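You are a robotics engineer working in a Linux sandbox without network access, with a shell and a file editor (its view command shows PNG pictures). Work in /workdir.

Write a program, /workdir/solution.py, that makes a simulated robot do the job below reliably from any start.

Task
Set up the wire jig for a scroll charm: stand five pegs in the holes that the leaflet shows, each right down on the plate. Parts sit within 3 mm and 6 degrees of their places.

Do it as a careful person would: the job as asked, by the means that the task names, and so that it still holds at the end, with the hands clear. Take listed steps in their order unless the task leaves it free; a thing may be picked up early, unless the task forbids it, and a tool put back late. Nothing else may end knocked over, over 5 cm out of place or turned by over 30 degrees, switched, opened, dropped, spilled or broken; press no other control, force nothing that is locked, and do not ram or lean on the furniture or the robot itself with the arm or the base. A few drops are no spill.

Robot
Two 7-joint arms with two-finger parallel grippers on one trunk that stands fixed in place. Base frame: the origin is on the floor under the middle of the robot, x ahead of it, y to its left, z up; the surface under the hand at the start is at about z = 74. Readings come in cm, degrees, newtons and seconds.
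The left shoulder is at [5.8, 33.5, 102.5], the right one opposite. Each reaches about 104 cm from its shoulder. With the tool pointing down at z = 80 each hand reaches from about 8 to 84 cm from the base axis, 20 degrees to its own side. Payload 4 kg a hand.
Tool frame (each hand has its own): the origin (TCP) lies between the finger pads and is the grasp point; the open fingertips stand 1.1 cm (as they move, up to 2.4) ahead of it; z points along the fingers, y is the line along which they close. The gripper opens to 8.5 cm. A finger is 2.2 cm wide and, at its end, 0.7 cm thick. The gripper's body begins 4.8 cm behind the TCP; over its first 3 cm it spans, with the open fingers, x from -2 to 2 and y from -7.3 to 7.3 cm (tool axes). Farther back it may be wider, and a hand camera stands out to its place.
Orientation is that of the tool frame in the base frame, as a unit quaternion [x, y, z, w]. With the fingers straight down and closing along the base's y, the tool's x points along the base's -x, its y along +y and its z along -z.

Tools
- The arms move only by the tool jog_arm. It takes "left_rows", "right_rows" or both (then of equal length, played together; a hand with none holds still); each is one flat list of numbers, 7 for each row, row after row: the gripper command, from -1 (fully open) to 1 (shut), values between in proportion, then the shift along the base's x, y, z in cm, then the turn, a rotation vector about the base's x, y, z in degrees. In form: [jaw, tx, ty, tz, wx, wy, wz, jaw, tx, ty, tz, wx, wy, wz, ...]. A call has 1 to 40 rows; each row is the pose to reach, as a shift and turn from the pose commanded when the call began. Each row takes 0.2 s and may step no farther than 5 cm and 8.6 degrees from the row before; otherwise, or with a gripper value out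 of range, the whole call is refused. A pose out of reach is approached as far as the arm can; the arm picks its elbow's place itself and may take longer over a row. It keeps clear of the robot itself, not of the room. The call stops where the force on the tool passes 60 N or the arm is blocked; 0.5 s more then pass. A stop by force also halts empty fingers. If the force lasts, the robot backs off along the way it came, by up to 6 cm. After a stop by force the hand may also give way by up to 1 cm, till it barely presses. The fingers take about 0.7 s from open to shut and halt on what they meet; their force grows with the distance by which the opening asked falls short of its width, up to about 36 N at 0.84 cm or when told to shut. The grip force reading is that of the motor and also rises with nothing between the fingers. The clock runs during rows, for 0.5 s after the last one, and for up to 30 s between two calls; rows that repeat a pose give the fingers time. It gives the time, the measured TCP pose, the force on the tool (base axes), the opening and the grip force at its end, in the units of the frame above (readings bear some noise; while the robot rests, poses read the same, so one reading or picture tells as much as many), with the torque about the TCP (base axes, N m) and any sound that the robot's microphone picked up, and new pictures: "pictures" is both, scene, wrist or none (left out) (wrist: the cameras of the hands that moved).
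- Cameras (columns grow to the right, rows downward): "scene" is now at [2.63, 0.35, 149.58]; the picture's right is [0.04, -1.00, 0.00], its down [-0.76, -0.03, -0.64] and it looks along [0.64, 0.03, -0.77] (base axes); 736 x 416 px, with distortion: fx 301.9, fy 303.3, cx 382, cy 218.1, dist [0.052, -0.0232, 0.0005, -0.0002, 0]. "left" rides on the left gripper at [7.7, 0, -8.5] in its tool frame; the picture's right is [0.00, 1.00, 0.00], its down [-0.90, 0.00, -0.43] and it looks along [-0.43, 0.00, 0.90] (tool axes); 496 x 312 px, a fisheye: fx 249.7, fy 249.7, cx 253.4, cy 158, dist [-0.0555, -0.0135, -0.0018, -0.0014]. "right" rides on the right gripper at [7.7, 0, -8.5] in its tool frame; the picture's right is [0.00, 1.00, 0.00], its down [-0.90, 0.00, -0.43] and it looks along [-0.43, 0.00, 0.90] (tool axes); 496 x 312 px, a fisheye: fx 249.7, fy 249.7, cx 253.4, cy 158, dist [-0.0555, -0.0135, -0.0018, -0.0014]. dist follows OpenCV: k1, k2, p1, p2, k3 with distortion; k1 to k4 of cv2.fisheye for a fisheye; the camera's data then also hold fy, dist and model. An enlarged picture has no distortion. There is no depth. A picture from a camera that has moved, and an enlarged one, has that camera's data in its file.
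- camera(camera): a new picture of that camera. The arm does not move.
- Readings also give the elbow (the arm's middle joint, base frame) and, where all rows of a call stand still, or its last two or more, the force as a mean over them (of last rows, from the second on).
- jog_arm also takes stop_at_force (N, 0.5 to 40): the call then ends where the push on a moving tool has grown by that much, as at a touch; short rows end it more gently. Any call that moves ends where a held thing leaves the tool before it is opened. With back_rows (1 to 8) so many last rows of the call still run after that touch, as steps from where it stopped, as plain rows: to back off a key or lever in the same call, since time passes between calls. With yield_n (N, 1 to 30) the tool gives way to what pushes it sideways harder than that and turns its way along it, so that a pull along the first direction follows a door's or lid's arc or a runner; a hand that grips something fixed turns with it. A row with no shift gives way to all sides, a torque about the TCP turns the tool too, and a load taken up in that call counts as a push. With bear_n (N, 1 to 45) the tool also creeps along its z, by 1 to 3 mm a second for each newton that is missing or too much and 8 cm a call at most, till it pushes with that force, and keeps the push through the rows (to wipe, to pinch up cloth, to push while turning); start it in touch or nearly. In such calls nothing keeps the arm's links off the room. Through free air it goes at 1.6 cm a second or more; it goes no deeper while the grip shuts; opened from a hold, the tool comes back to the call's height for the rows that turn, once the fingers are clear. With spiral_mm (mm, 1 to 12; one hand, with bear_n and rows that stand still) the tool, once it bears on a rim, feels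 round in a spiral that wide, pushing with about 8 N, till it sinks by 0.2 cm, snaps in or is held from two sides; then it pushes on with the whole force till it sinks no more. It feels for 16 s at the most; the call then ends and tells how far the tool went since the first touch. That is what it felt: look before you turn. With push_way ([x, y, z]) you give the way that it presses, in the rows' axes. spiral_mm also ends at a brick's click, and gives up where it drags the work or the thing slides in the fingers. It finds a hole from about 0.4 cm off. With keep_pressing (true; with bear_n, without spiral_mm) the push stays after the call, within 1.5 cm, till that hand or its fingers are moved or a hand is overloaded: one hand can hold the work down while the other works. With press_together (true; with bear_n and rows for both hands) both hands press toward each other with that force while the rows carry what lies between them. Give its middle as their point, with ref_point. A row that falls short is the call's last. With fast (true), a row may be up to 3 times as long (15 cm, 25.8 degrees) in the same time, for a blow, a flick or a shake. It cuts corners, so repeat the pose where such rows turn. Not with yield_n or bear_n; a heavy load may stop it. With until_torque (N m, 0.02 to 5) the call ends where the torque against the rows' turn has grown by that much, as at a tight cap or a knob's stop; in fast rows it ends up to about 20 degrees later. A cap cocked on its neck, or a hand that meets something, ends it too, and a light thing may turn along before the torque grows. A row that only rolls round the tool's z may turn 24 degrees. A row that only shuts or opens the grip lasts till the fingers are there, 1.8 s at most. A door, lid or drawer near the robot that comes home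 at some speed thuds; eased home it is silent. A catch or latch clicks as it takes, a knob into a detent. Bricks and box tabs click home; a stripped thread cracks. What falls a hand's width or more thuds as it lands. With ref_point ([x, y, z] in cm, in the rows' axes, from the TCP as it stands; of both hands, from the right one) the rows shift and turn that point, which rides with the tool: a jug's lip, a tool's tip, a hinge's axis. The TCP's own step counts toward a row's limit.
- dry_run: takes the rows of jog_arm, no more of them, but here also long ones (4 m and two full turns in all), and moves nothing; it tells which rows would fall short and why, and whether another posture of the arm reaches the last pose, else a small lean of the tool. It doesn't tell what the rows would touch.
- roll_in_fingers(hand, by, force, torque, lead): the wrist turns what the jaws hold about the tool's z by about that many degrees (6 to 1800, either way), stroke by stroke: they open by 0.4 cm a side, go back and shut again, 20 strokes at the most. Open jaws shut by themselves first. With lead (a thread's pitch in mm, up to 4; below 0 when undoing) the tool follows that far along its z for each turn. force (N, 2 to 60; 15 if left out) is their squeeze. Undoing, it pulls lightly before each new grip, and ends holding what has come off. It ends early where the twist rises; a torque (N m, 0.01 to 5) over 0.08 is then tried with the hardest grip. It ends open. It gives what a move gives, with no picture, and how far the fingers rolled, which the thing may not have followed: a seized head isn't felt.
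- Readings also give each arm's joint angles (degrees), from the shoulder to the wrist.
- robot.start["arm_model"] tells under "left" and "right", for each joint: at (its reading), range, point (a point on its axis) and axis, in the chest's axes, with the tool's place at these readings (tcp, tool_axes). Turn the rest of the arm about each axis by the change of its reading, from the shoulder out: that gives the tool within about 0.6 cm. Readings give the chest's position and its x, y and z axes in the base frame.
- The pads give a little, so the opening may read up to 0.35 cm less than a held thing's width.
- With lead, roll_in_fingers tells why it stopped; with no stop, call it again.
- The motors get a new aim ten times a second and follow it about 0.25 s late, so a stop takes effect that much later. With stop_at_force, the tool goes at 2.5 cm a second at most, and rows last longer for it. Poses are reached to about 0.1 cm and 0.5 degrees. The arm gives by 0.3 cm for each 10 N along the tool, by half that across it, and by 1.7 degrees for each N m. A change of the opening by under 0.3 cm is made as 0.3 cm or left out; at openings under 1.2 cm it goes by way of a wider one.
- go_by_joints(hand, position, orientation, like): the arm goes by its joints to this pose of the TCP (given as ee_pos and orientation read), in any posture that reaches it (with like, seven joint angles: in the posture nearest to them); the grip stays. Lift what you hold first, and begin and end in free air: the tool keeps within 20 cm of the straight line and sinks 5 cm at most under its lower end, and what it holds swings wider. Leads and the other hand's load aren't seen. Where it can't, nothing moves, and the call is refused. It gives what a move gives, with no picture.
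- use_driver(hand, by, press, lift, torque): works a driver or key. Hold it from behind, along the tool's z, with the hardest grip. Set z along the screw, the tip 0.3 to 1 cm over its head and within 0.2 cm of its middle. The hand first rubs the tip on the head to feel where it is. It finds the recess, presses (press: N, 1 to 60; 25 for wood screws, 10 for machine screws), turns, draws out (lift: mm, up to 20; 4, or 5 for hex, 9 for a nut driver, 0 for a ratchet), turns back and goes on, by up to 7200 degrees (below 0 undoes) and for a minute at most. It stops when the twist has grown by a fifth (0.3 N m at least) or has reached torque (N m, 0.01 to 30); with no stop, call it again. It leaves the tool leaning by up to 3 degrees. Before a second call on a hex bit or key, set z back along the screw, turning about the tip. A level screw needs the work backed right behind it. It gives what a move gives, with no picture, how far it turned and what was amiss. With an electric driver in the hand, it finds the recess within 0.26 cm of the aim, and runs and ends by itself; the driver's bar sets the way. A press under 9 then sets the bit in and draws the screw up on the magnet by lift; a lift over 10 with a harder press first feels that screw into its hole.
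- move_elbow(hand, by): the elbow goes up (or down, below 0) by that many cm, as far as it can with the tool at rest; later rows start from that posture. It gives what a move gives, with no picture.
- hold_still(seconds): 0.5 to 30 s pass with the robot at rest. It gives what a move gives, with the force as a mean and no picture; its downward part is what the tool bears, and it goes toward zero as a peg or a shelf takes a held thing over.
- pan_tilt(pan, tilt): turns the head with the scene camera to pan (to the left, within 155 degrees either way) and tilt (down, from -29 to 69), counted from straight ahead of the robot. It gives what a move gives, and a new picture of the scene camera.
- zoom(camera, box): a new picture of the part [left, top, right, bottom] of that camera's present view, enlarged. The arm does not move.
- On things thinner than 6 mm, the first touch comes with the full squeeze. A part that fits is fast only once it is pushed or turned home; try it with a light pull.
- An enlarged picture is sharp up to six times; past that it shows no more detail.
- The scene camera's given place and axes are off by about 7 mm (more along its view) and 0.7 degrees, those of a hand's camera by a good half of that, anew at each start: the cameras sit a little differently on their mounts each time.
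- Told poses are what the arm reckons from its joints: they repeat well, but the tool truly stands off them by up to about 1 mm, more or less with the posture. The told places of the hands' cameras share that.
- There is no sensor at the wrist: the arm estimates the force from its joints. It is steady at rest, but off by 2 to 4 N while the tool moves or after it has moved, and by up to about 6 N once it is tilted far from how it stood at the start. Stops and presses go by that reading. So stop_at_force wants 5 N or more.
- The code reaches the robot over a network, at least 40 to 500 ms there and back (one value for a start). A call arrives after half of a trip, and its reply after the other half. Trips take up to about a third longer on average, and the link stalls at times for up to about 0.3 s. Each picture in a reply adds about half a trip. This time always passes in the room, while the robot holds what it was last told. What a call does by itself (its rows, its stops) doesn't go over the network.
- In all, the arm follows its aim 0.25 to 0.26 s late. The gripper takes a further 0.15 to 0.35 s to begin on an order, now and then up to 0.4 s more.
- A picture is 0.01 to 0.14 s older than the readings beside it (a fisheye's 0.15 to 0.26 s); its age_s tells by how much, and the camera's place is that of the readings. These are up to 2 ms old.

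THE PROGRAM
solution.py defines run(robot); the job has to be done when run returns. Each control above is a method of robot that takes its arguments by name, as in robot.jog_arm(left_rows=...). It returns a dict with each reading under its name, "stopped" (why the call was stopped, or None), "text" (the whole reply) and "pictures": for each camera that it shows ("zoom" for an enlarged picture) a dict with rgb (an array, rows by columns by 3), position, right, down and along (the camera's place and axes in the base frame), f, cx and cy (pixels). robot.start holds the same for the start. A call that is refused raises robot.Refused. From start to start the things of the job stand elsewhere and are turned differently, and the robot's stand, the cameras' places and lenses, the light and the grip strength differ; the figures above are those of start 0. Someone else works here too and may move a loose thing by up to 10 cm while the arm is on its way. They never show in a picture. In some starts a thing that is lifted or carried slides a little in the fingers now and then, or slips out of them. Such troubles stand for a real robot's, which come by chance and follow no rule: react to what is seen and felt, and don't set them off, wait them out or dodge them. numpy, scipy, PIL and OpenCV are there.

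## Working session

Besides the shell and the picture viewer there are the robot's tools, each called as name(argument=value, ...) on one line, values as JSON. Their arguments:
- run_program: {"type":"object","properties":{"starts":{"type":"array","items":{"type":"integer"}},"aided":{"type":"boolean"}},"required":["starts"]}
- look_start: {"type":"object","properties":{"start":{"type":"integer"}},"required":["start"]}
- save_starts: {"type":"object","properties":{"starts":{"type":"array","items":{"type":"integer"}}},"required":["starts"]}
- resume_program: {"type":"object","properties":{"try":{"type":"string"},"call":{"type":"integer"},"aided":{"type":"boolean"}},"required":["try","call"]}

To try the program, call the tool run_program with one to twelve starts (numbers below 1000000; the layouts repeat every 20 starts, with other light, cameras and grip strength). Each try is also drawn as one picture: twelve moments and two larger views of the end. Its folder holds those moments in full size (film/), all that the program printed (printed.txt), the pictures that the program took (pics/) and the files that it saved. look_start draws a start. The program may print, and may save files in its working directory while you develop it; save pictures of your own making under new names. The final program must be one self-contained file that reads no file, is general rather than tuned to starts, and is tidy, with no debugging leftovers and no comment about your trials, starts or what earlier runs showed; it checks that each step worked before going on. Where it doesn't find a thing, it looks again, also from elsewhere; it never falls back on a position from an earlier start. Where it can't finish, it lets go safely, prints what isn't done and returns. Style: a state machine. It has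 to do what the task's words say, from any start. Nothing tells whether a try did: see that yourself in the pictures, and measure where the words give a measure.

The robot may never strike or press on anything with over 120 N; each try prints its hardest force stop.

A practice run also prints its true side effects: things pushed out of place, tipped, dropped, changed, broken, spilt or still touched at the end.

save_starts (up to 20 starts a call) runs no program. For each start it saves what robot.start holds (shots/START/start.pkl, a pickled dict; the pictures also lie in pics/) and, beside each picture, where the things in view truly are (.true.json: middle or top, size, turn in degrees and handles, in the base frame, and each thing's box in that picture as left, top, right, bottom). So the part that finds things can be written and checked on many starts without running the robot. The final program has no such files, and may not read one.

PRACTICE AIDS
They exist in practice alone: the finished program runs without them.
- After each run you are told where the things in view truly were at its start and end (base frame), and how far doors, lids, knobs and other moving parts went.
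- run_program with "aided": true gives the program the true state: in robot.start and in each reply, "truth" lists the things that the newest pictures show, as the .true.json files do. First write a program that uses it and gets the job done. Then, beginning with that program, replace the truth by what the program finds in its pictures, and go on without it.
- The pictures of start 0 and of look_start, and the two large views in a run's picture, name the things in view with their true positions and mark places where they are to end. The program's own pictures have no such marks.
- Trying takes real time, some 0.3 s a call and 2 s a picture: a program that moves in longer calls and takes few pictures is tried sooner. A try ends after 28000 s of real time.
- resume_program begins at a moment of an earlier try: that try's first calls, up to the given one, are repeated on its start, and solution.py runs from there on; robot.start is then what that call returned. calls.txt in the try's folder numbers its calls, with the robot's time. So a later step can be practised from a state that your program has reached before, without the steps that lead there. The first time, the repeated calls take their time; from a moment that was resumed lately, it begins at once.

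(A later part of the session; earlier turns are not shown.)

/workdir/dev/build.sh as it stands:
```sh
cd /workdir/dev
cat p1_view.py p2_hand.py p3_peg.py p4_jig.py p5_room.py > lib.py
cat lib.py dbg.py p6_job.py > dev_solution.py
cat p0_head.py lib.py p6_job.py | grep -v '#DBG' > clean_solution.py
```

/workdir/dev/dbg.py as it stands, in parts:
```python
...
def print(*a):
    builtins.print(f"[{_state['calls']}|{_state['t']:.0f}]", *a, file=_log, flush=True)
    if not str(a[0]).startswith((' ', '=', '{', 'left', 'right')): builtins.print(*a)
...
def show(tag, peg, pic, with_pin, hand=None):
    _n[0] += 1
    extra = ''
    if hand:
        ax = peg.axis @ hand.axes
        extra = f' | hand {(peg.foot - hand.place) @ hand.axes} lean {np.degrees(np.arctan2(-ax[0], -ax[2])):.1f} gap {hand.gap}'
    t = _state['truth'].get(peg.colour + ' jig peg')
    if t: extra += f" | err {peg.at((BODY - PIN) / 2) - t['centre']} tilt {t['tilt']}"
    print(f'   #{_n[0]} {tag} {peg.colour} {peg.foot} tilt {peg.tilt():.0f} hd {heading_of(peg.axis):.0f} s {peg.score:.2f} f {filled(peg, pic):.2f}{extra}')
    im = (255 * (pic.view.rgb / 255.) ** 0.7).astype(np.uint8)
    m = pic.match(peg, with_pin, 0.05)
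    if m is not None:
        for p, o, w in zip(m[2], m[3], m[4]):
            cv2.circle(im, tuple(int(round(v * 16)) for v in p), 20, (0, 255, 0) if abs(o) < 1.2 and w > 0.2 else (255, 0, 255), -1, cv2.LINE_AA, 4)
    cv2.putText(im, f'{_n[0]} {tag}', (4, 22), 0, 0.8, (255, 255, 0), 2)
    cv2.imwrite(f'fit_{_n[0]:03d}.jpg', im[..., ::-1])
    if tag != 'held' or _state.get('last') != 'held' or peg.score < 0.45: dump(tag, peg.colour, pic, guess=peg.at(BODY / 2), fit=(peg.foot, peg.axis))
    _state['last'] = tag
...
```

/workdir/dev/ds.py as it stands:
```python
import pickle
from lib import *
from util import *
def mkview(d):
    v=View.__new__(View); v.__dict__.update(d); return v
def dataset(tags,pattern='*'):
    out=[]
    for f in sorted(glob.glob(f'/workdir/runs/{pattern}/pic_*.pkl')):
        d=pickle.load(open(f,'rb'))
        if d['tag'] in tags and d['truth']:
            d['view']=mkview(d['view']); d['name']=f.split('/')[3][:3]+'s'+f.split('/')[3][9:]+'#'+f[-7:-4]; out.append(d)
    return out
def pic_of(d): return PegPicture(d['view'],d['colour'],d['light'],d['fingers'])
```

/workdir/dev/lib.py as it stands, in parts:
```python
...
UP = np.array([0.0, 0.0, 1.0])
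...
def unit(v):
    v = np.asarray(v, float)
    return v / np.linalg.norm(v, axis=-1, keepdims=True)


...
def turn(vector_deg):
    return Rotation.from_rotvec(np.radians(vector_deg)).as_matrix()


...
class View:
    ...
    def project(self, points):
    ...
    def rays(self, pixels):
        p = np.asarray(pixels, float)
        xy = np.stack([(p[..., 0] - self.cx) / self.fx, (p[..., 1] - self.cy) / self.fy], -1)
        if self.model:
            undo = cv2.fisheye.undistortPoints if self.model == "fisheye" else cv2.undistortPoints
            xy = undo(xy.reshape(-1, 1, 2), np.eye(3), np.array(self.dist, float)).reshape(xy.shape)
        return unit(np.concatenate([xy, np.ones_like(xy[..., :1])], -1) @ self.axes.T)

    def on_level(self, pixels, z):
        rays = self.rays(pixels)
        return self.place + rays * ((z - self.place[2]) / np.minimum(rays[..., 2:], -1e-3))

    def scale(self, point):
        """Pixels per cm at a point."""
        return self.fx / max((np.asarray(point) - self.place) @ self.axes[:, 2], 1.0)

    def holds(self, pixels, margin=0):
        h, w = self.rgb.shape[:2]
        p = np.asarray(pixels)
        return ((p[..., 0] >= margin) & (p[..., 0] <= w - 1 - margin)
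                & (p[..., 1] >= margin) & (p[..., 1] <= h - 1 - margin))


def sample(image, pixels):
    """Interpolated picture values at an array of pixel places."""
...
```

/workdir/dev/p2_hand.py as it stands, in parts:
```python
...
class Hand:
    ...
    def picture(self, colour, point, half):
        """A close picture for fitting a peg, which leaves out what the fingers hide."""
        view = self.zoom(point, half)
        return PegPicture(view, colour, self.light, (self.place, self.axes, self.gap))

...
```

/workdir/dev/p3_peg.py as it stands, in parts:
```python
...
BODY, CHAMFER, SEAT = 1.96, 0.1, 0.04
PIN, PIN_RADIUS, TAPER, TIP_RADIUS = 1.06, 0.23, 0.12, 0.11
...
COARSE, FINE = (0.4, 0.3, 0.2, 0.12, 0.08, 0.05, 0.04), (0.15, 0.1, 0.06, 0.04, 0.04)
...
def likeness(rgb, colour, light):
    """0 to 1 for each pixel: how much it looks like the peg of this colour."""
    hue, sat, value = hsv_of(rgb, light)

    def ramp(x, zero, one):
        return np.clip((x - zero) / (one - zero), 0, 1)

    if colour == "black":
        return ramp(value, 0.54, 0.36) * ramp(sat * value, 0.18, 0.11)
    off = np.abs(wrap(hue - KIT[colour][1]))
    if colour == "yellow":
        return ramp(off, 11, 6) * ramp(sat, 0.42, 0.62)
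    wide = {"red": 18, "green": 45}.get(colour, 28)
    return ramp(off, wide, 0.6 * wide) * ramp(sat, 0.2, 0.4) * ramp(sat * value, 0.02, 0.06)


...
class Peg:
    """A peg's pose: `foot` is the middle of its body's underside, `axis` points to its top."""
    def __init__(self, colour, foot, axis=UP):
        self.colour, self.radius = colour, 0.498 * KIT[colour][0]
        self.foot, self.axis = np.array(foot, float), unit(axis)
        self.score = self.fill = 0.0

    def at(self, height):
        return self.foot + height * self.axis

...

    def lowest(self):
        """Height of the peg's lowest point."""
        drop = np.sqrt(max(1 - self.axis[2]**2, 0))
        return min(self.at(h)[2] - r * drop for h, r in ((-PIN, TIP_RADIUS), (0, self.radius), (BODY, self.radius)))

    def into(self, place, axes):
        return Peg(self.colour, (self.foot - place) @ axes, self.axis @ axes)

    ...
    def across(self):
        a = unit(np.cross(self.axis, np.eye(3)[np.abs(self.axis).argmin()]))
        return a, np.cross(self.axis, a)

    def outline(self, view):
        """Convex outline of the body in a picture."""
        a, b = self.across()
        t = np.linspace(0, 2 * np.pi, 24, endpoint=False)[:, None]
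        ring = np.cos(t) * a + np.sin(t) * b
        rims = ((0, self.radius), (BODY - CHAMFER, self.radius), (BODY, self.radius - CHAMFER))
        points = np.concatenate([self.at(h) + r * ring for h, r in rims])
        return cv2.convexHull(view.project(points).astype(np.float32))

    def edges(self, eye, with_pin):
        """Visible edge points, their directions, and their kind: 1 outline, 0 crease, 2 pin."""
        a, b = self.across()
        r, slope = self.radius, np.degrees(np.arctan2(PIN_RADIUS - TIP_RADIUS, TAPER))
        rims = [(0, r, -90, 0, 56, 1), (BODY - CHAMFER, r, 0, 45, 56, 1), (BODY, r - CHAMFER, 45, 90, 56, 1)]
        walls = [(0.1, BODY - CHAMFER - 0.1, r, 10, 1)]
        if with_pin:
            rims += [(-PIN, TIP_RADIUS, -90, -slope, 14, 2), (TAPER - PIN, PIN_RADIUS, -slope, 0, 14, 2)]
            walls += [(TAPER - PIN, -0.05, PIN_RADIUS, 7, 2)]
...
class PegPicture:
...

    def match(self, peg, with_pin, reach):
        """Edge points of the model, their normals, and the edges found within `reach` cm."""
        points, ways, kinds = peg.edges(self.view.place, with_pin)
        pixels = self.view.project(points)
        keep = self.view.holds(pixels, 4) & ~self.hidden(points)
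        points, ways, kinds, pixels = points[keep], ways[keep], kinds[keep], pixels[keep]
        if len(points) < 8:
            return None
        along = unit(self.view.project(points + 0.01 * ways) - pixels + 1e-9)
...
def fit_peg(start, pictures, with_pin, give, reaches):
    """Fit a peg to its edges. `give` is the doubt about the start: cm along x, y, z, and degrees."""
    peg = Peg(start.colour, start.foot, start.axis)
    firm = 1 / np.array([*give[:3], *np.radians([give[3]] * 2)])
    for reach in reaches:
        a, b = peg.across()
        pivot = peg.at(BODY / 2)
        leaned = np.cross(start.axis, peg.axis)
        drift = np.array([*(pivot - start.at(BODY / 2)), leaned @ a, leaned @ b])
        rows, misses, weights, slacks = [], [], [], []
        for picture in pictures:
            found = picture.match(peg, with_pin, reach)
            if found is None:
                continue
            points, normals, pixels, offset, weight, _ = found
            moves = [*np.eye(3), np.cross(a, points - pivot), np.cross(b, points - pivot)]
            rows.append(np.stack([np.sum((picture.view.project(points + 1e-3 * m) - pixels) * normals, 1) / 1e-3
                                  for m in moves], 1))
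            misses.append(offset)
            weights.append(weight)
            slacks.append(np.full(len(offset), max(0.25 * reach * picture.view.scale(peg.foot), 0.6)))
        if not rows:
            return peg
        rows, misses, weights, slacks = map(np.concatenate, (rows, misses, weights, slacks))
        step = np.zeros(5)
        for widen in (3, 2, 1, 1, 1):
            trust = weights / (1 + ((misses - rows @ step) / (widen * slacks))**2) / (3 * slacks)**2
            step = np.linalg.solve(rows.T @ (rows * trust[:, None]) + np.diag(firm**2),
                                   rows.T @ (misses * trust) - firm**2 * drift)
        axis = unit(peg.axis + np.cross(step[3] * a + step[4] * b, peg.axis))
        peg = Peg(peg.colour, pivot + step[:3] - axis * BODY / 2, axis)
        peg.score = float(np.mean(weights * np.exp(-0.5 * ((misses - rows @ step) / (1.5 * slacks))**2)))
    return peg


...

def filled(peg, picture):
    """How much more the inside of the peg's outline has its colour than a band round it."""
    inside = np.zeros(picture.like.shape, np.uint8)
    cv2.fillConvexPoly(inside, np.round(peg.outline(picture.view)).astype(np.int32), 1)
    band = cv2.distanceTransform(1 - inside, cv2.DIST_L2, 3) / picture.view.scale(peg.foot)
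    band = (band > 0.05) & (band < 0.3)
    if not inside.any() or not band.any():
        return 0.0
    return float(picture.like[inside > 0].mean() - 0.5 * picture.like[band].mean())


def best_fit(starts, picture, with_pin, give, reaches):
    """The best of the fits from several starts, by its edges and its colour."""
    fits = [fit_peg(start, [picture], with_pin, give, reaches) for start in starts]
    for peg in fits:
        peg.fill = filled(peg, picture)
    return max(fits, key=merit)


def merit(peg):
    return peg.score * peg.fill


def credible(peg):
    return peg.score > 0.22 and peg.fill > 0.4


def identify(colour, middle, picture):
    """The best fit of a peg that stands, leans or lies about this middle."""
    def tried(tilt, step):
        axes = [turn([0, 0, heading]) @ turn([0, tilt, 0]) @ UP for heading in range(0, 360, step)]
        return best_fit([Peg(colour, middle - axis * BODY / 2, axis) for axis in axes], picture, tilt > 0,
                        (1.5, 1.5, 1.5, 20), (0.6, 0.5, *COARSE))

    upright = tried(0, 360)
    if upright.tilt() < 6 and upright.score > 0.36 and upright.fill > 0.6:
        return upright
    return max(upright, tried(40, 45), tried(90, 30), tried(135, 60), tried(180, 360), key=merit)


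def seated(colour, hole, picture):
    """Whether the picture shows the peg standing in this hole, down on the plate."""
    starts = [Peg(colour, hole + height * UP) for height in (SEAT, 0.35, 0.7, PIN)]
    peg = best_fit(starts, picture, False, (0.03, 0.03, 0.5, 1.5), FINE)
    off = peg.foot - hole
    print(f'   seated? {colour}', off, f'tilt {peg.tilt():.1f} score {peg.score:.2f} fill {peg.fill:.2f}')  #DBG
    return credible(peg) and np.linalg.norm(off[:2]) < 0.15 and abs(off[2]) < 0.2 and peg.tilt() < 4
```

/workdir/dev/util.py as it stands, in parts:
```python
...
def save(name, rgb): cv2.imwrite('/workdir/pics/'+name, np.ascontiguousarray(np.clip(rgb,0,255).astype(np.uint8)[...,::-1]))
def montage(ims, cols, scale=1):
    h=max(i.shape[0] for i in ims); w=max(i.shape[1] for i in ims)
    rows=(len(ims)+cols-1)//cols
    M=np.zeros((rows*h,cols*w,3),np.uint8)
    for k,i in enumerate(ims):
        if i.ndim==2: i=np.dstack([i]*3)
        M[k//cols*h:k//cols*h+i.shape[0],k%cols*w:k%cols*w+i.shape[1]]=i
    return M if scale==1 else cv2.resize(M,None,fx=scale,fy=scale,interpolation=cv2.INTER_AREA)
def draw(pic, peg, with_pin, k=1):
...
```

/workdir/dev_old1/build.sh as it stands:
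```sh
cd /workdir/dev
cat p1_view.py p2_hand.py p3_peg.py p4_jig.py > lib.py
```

View /workdir/pics/m.png

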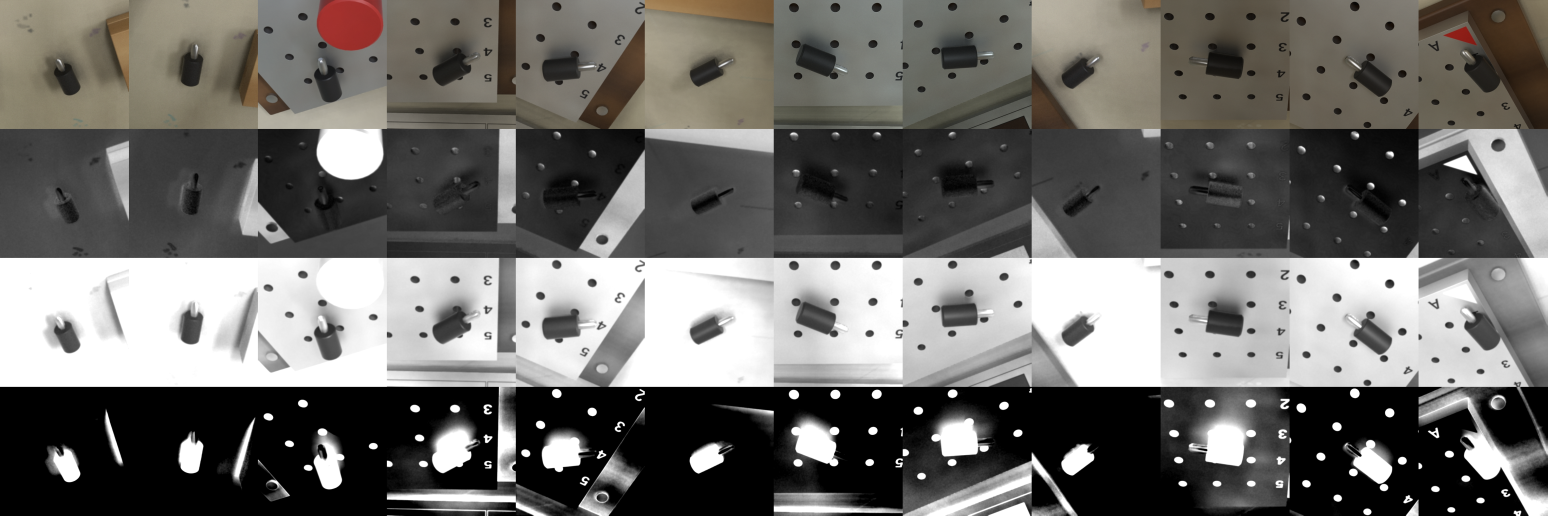

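```bash
cd /workdir/dev; python3 - <<'E'
p='/workdir/dev/p3_peg.py'; s=open(p).read()
s=s.replace("return ramp(value, 0.54, 0.36) * ramp(sat * value, 0.18, 0.11)","return ramp(value, 0.52, 0.26) * ramp(sat * value, 0.16, 0.1)")
s=s.replace("self.score = self.fill = 0.0","self.score = self.fill = self.pin = 0.0")
old=s[s.index("    def lowest(self)"):s.index("    def into(")]
s=s.replace(old,'''    def flipped(self):
        """The peg with the same body and the pin at its other end."""
        return Peg(self.colour, self.at(BODY), -self.axis)

    def shifted(self, by):
        return Peg(self.colour, self.foot + by, self.axis)

''')
old=s[s.index("    def outline(self"):s.index("    def edges(")]
s=s.replace(old,'''    def rings(self, rims):
        a, b = self.across()
        t = np.linspace(0, 2 * np.pi, 24, endpoint=False)[:, None]
        return np.concatenate([self.at(height) + radius * (np.cos(t) * a + np.sin(t) * b) for height, radius in rims])

    def surface(self):
        return self.rings([(h, self.radius) for h in np.linspace(0, BODY, 7)]
                          + [(h, PIN_RADIUS) for h in np.linspace(-PIN, -0.2, 4)])

    def outline(self, view):
        """Convex outline of the body in a picture."""
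        points = self.rings([(0, self.radius), (BODY - CHAMFER, self.radius), (BODY, self.radius - CHAMFER)])
        return cv2.convexHull(view.project(points).astype(np.float32))

''')
s=s.replace("rows, misses, weights, slacks = [], [], [], []","rows, misses, weights, slacks, pins = [], [], [], [], []")
s=s.replace("points, normals, pixels, offset, weight, _ = found","points, normals, pixels, offset, weight, kinds = found")
s=s.replace('''            weights.append(weight)
''','''            weights.append(weight)
            pins.append(kinds == 2)
''')
s=s.replace("rows, misses, weights, slacks = map(np.concatenate, (rows, misses, weights, slacks))","rows, misses, weights, slacks, pins = map(np.concatenate, (rows, misses, weights, slacks, pins))")
s=s.replace('''        peg.score = float(np.mean(weights * np.exp(-0.5 * ((misses - rows @ step) / (1.5 * slacks))**2)))
    return peg
''','''    support = weights * np.exp(-0.5 * ((misses - rows @ step) / (1.5 * slacks))**2)
    peg.score = support[~pins].sum() / max((~pins).sum(), 40)
    peg.pin = (support[pins] - 0.2).sum() / max(pins.sum(), 16)
    peg.fill = min(picture.filled(peg) for picture in pictures)
    return peg
''')
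old=s[s.index("def filled("):s.index("def seated")]
s=s.replace(old,'''def merit(peg):
    """How well a fit explains its pictures. The pin of an upright peg may be in a hole, so it need not show."""
    return peg.score * peg.fill + 0.25 * (max(peg.pin, 0) if peg.tilt() < 8 else peg.pin)


def credible(peg):
    return peg.score > 0.22 and peg.fill > 0.4


def either_way(peg, pictures):
    """The fit with the pin at the end where the pictures show it."""
    return max((fit_peg(start, pictures, True, (0.3, 0.3, 0.3, 4), FINE) for start in (peg, peg.flipped())), key=merit)


def identify(colour, middle, picture):
    """The best fit of a peg that stands, leans or lies somewhere near this middle."""
    axes = [turn([0, 0, heading]) @ turn([0, tilt, 0]) @ UP
            for tilt, step in ((0, 360), (22, 60), (43, 30), (66, 24), (90, 15))
            for heading in range(0, 180 if tilt == 90 else 360, step)]
    starts = [picture.best_place(Peg(colour, middle - axis * BODY / 2, axis)) for axis in axes]
    starts = starts[:1] + sorted(starts[1:], key=lambda peg: -peg.fill)[:9]
    fits = [fit_peg(start, [picture], False, (1.5, 1.5, 1.5, 15), COARSE) for start in starts]
    return max((either_way(peg, [picture]) for peg in sorted(fits, key=merit)[-4:]), key=merit)


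''')
s=s.replace('''    def match(self''','''    def stencil(self, peg, shrink):
        """Weights that set the inside of the peg's outline against a band round it, and their corner pixel."""
        outline, cm = peg.outline(self.view)[:, 0] / shrink, self.view.scale(peg.foot) / shrink
        corner = np.floor(outline.min(0) - 0.3 * cm - 1).astype(int)
        inside = np.zeros(np.ceil(outline.max(0) + 0.3 * cm + 2 - corner).astype(int)[::-1], np.uint8)
        cv2.fillConvexPoly(inside, np.round((outline - corner) * 16).astype(np.int32), 1, shift=4)
        away = cv2.distanceTransform(1 - inside, cv2.DIST_L2, 3) / cm
        band = (away > 0.05) & (away < 0.3)
        return np.float32(inside / inside.sum() - 0.5 * band / max(band.sum(), 1)), corner

    def filled(self, peg):
        """How much more the inside of the peg's outline has its colour than a band round it."""
        if np.linalg.norm(peg.foot - self.view.place) < 6 or not self.view.holds(self.view.project(peg.at(BODY / 2))):
            return 0.0
        weights, corner = self.stencil(peg, 2)
        return float(np.sum(weights * sample(self.like, 2 * (corner + np.indices(weights.shape[::-1]).T))))

    def best_place(self, peg):
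        """The peg moved across the line of sight to where its outline best covers its colour."""
        weights, corner = self.stencil(peg, 4)
        cover = cv2.filter2D(cv2.blur(self.like, (3, 3))[::4, ::4], -1, weights, anchor=(0, 0),
                             borderType=cv2.BORDER_CONSTANT)
        middle = peg.at(BODY / 2)
        _, fill, _, best = cv2.minMaxLoc(cover)
        ray = self.view.rays(self.view.project(middle) + 4 * (best - corner))
        peg = peg.shifted(self.view.place + ray * np.linalg.norm(middle - self.view.place) - middle)
        peg.fill = fill
        return peg

    def match(self''')
s=s.replace('''    peg = best_fit(starts, picture, False, (0.03, 0.03, 0.5, 1.5), FINE)
''','''    peg = max((fit_peg(start, [picture], False, (0.03, 0.03, 0.5, 1.5), FINE) for start in starts), key=merit)
''')
open(p,'w').write(s)
p='/workdir/dev/dbg.py'; s=open(p).read()
s=s.replace("f {filled(peg, pic):.2f}","f {peg.fill:.2f} p {peg.pin:.2f}")
open(p,'w').write(s)
E
bash build.sh; cat > t15.py <<'E'
from ds import *
import sys,time
np.set_printoptions(precision=2,suppress=True)
D=dataset(('extra','seen'))
bad=[];ims=[];t0=time.time();n=0;marg=[]
for d in D:
    c=np.array(d['truth']['centre']); pic=pic_of(d); v=pic.view
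    if not v.holds(v.project(c),60): continue
    n+=1
    g=d['guess'] if d['tag']=='extra' else v.on_level([248,248],76)
    peg=identify(d['colour'],g,pic)
    e=peg.at(0.45)-c; ray=unit(c-v.place); perp=np.linalg.norm(e-(e@ray)*ray)
    fl=fit_peg(peg.flipped(),[pic],True,(0.3,0.3,0.3,4),FINE)
    ok=perp<0.35 and abs(peg.tilt()-d['truth']['tilt'])<12
    marg.append((ok,merit(peg),merit(peg)-merit(fl),e@ray,peg.score,peg.fill))
    if not ok or merit(peg)-merit(fl)<0.02:
        print('BAD' if not ok else 'close',d['name'],d['tag'],d['colour'],f"tilt {peg.tilt():.0f}/{d['truth']['tilt']} perp {perp:.2f} ray {e@ray:.2f} s {peg.score:.2f} f {peg.fill:.2f} p {peg.pin:.2f} | flip s {fl.score:.2f} p {fl.pin:.2f}")
        if not ok: ims.append(draw(pic,peg,True))
m=np.array(marg); ok=m[:,0]>0
print(n,ok.sum(),'t',(time.time()-t0)/n,'\n merit',np.percentile(m[ok,1],[0,5,50]),'flip margin',np.percentile(m[ok,2],[0,5,50]),'ray',np.percentile(np.abs(m[ok,3]),[50,90,100]),'score',np.percentile(m[ok,4],[0,5]),'fill',np.percentile(m[ok,5],[0,5]))
if ims: save('m.png',montage(ims[:10],5,0.55))
E
python3 t15.py
```

```text
BAD 016s12#001 seen blue tilt 180/0 perp 0.61 ray -0.69 s 0.64 f 0.93 p -0.20 | flip s 0.51 p 0.00
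BAD 016s12#005 extra blue tilt 179/0 perp 0.72 ray -0.74 s 0.78 f 0.96 p -0.15 | flip s 0.63 p 0.00
BAD 016s12#006 extra blue tilt 179/0 perp 0.75 ray -0.60 s 0.72 f 0.97 p -0.15 | flip s 0.58 p 0.00
BAD 016s12#007 extra blue tilt 179/0 perp 0.50 ray -0.93 s 0.74 f 0.96 p -0.20 | flip s 0.55 p 0.00
BAD 016s12#008 seen red tilt 180/0 perp 0.61 ray -0.79 s 0.63 f 0.96 p -0.20 | flip s 0.49 p 0.00
BAD 016s12#012 extra red tilt 121/90 perp 0.21 ray 0.16 s 0.30 f 0.95 p -0.04 | flip s 0.32 p -0.14
BAD 016s12#014 extra red tilt 136/90 perp 0.22 ray 0.35 s 0.34 f 0.96 p -0.10 | flip s 0.30 p -0.11
BAD 016s12#015 seen black tilt 180/0 perp 0.60 ray -0.63 s 0.72 f 0.90 p -0.12 | flip s 0.56 p -0.11
BAD 016s12#026 seen yellow tilt 180/0 perp 0.62 ray -0.85 s 0.60 f 0.96 p -0.20 | flip s 0.48 p -0.07
BAD 016s12#030 seen green tilt 179/0 perp 0.53 ray -0.78 s 0.57 f 0.89 p -0.09 | flip s 0.43 p 0.00
BAD 016s13#001 seen blue tilt 180/0 perp 0.63 ray -0.73 s 0.65 f 0.91 p -0.18 | flip s 0.53 p 0.00
BAD 016s13#005 extra blue tilt 179/0 perp 0.77 ray -0.69 s 0.76 f 0.95 p -0.20 | flip s 0.65 p 0.00
BAD 016s13#006 extra blue tilt 180/0 perp 0.64 ray -0.78 s 0.76 f 0.95 p -0.20 | flip s 0.59 p 0.00
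BAD 016s13#007 extra blue tilt 180/0 perp 0.40 ray -0.92 s 0.63 f 0.88 p -0.20 | flip s 0.47 p 0.00
BAD 016s13#008 seen red tilt 180/0 perp 0.73 ray -0.75 s 0.65 f 0.96 p -0.20 | flip s 0.53 p 0.00
BAD 016s13#012 extra red tilt 180/0 perp 0.76 ray -0.78 s 0.80 f 0.99 p -0.20 | flip s 0.66 p 0.00
BAD 016s13#013 extra red tilt 180/0 perp 0.78 ray -0.69 s 0.83 f 0.99 p -0.20 | flip s 0.68 p 0.00
BAD 016s13#014 extra red tilt 180/0 perp 0.59 ray -0.77 s 0.86 f 0.99 p -0.20 | flip s 0.64 p 0.00
BAD 016s13#015 seen black tilt 180/0 perp 0.62 ray -0.71 s 0.65 f 0.87 p -0.14 | flip s 0.53 p -0.11
BAD 016s13#030 seen yellow tilt 180/0 perp 0.67 ray -0.69 s 0.58 f 0.97 p -0.19 | flip s 0.50 p -0.03
BAD 016s13#034 extra yellow tilt 90/91 perp 0.72 ray -0.73 s 0.75 f 0.96 p -0.20 | flip s 0.64 p 0.14
close 016s13#035 extra yellow tilt 90/91 perp 0.09 ray -0.03 s 0.64 f 0.97 p 0.20 | flip s 0.72 p -0.20
BAD 016s13#037 seen green tilt 180/0 perp 0.68 ray -0.80 s 0.61 f 0.92 p -0.20 | flip s 0.49 p 0.00
BAD 016s13#041 extra green tilt 180/0 perp 0.69 ray -0.75 s 0.72 f 0.95 p -0.14 | flip s 0.55 p 0.00
BAD 016s13#042 extra green tilt 180/0 perp 0.80 ray -0.69 s 0.76 f 0.94 p -0.17 | flip s 0.62 p 0.00
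BAD 016s13#043 extra green tilt 180/0 perp 0.54 ray -0.90 s 0.74 f 0.95 p -0.20 | flip s 0.51 p 0.00
BAD 016s14#001 seen blue tilt 180/0 perp 0.57 ray -0.73 s 0.67 f 0.93 p -0.20 | flip s 0.54 p 0.00
BAD 016s14#004 seen blue tilt 180/0 perp 0.58 ray -0.69 s 0.67 f 0.92 p -0.20 | flip s 0.54 p 0.00
BAD 016s14#008 seen red tilt 180/0 perp 0.55 ray -0.88 s 0.65 f 0.96 p -0.20 | flip s 0.53 p 0.00
BAD 016s14#012 extra red tilt 139/37 perp 0.21 ray -1.10 s 0.92 f 0.99 p -0.10 | flip s 0.62 p 0.00
BAD 016s14#013 extra red tilt 143/37 perp 0.24 ray -1.07 s 0.70 f 0.92 p -0.20 | flip s 0.60 p 0.00
BAD 016s14#014 extra red tilt 143/37 perp 0.46 ray -1.03 s 0.72 f 0.96 p -0.20 | flip s 0.55 p 0.00
BAD 016s14#015 seen black tilt 180/0 perp 0.57 ray -0.60 s 0.76 f 0.94 p -0.16 | flip s 0.59 p -0.11
BAD 016s14#042 seen yellow tilt 179/0 perp 0.57 ray -0.82 s 0.60 f 0.98 p -0.17 | flip s 0.48 p -0.01
BAD 016s14#049 seen green tilt 179/0 perp 0.56 ray -0.88 s 0.61 f 0.91 p -0.13 | flip s 0.49 p 0.00
BAD 016s16#001 seen blue tilt 180/0 perp 0.66 ray -0.77 s 0.66 f 0.92 p -0.20 | flip s 0.53 p 0.00
BAD 016s17#001 seen blue tilt 180/0 perp 0.67 ray -0.78 s 0.65 f 0.92 p -0.18 | flip s 0.52 p 0.00
BAD 016s17#005 extra blue tilt 180/0 perp 0.74 ray -0.73 s 0.75 f 0.97 p -0.18 | flip s 0.60 p 0.00
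BAD 016s17#006 extra blue tilt 180/0 perp 0.66 ray -0.79 s 0.79 f 0.98 p -0.20 | flip s 0.59 p 0.00
BAD 016s17#007 extra blue tilt 180/0 perp 0.43 ray -0.97 s 0.74 f 0.96 p -0.20 | flip s 0.54 p 0.00
BAD 016s17#008 seen red tilt 180/0 perp 0.57 ray -0.75 s 0.62 f 0.96 p -0.20 | flip s 0.50 p 0.00
BAD 016s17#012 extra red tilt 180/0 perp 0.58 ray -0.80 s 0.81 f 0.99 p -0.20 | flip s 0.62 p 0.00
BAD 016s17#013 extra red tilt 180/0 perp 0.64 ray -0.77 s 0.79 f 0.99 p -0.20 | flip s 0.63 p 0.00
BAD 016s17#014 extra red tilt 180/0 perp 0.50 ray -0.88 s 0.83 f 1.00 p -0.20 | flip s 0.56 p 0.00
BAD 016s17#015 seen black tilt 180/0 perp 0.65 ray -0.69 s 0.76 f 0.92 p -0.20 | flip s 0.58 p -0.11
BAD 016s17#030 seen yellow tilt 179/0 perp 0.65 ray -0.96 s 0.64 f 0.96 p -0.20 | flip s 0.50 p -0.06
BAD 016s17#037 seen green tilt 180/0 perp 0.58 ray -0.81 s 0.61 f 0.90 p -0.14 | flip s 0.48 p 0.00
BAD 016s18#001 seen blue tilt 180/0 perp 0.73 ray -0.82 s 0.66 f 0.93 p -0.12 | flip s 0.54 p 0.00
BAD 016s18#005 seen red tilt 180/0 perp 0.57 ray -0.87 s 0.62 f 0.95 p -0.20 | flip s 0.50 p 0.00
BAD 016s18#009 extra red tilt 179/0 perp 0.68 ray -0.80 s 0.69 f 0.96 p -0.20 | flip s 0.53 p 0.00
BAD 016s18#010 extra red tilt 180/0 perp 0.70 ray -0.84 s 0.69 f 0.97 p -0.20 | flip s 0.55 p 0.00
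BAD 016s18#011 extra red tilt 180/0 perp 0.52 ray -0.89 s 0.71 f 0.96 p -0.20 | flip s 0.49 p 0.00
BAD 016s18#012 seen black tilt 180/0 perp 0.65 ray -0.72 s 0.76 f 0.92 p -0.13 | flip s 0.61 p -0.11
BAD 016s18#035 extra black tilt 91/90 perp 0.73 ray -0.62 s 0.69 f 0.89 p -0.15 | flip s 0.61 p 0.12
BAD 016s18#037 seen yellow tilt 179/0 perp 0.62 ray -0.96 s 0.69 f 0.96 p -0.20 | flip s 0.53 p -0.09
BAD 016s18#044 seen green tilt 180/0 perp 0.59 ray -0.81 s 0.61 f 0.92 p -0.04 | flip s 0.48 p 0.00
BAD 016s18#048 extra green tilt 180/0 perp 0.61 ray -0.81 s 0.79 f 0.96 p -0.12 | flip s 0.59 p 0.00
BAD 016s18#049 extra green tilt 180/0 perp 0.67 ray -0.70 s 0.78 f 0.95 p -0.20 | flip s 0.61 p 0.00
BAD 016s18#050 extra green tilt 179/0 perp 0.54 ray -0.88 s 0.77 f 0.96 p -0.20 | flip s 0.52 p 0.00
123 65 t 0.34126394550974776 
 merit [0.34 0.38 0.5 ] flip margin [0.02 0.08 0.17] ray [0.2  0.62 0.8 ] score [0.36 0.39] fill [0.76 0.8 ]
```

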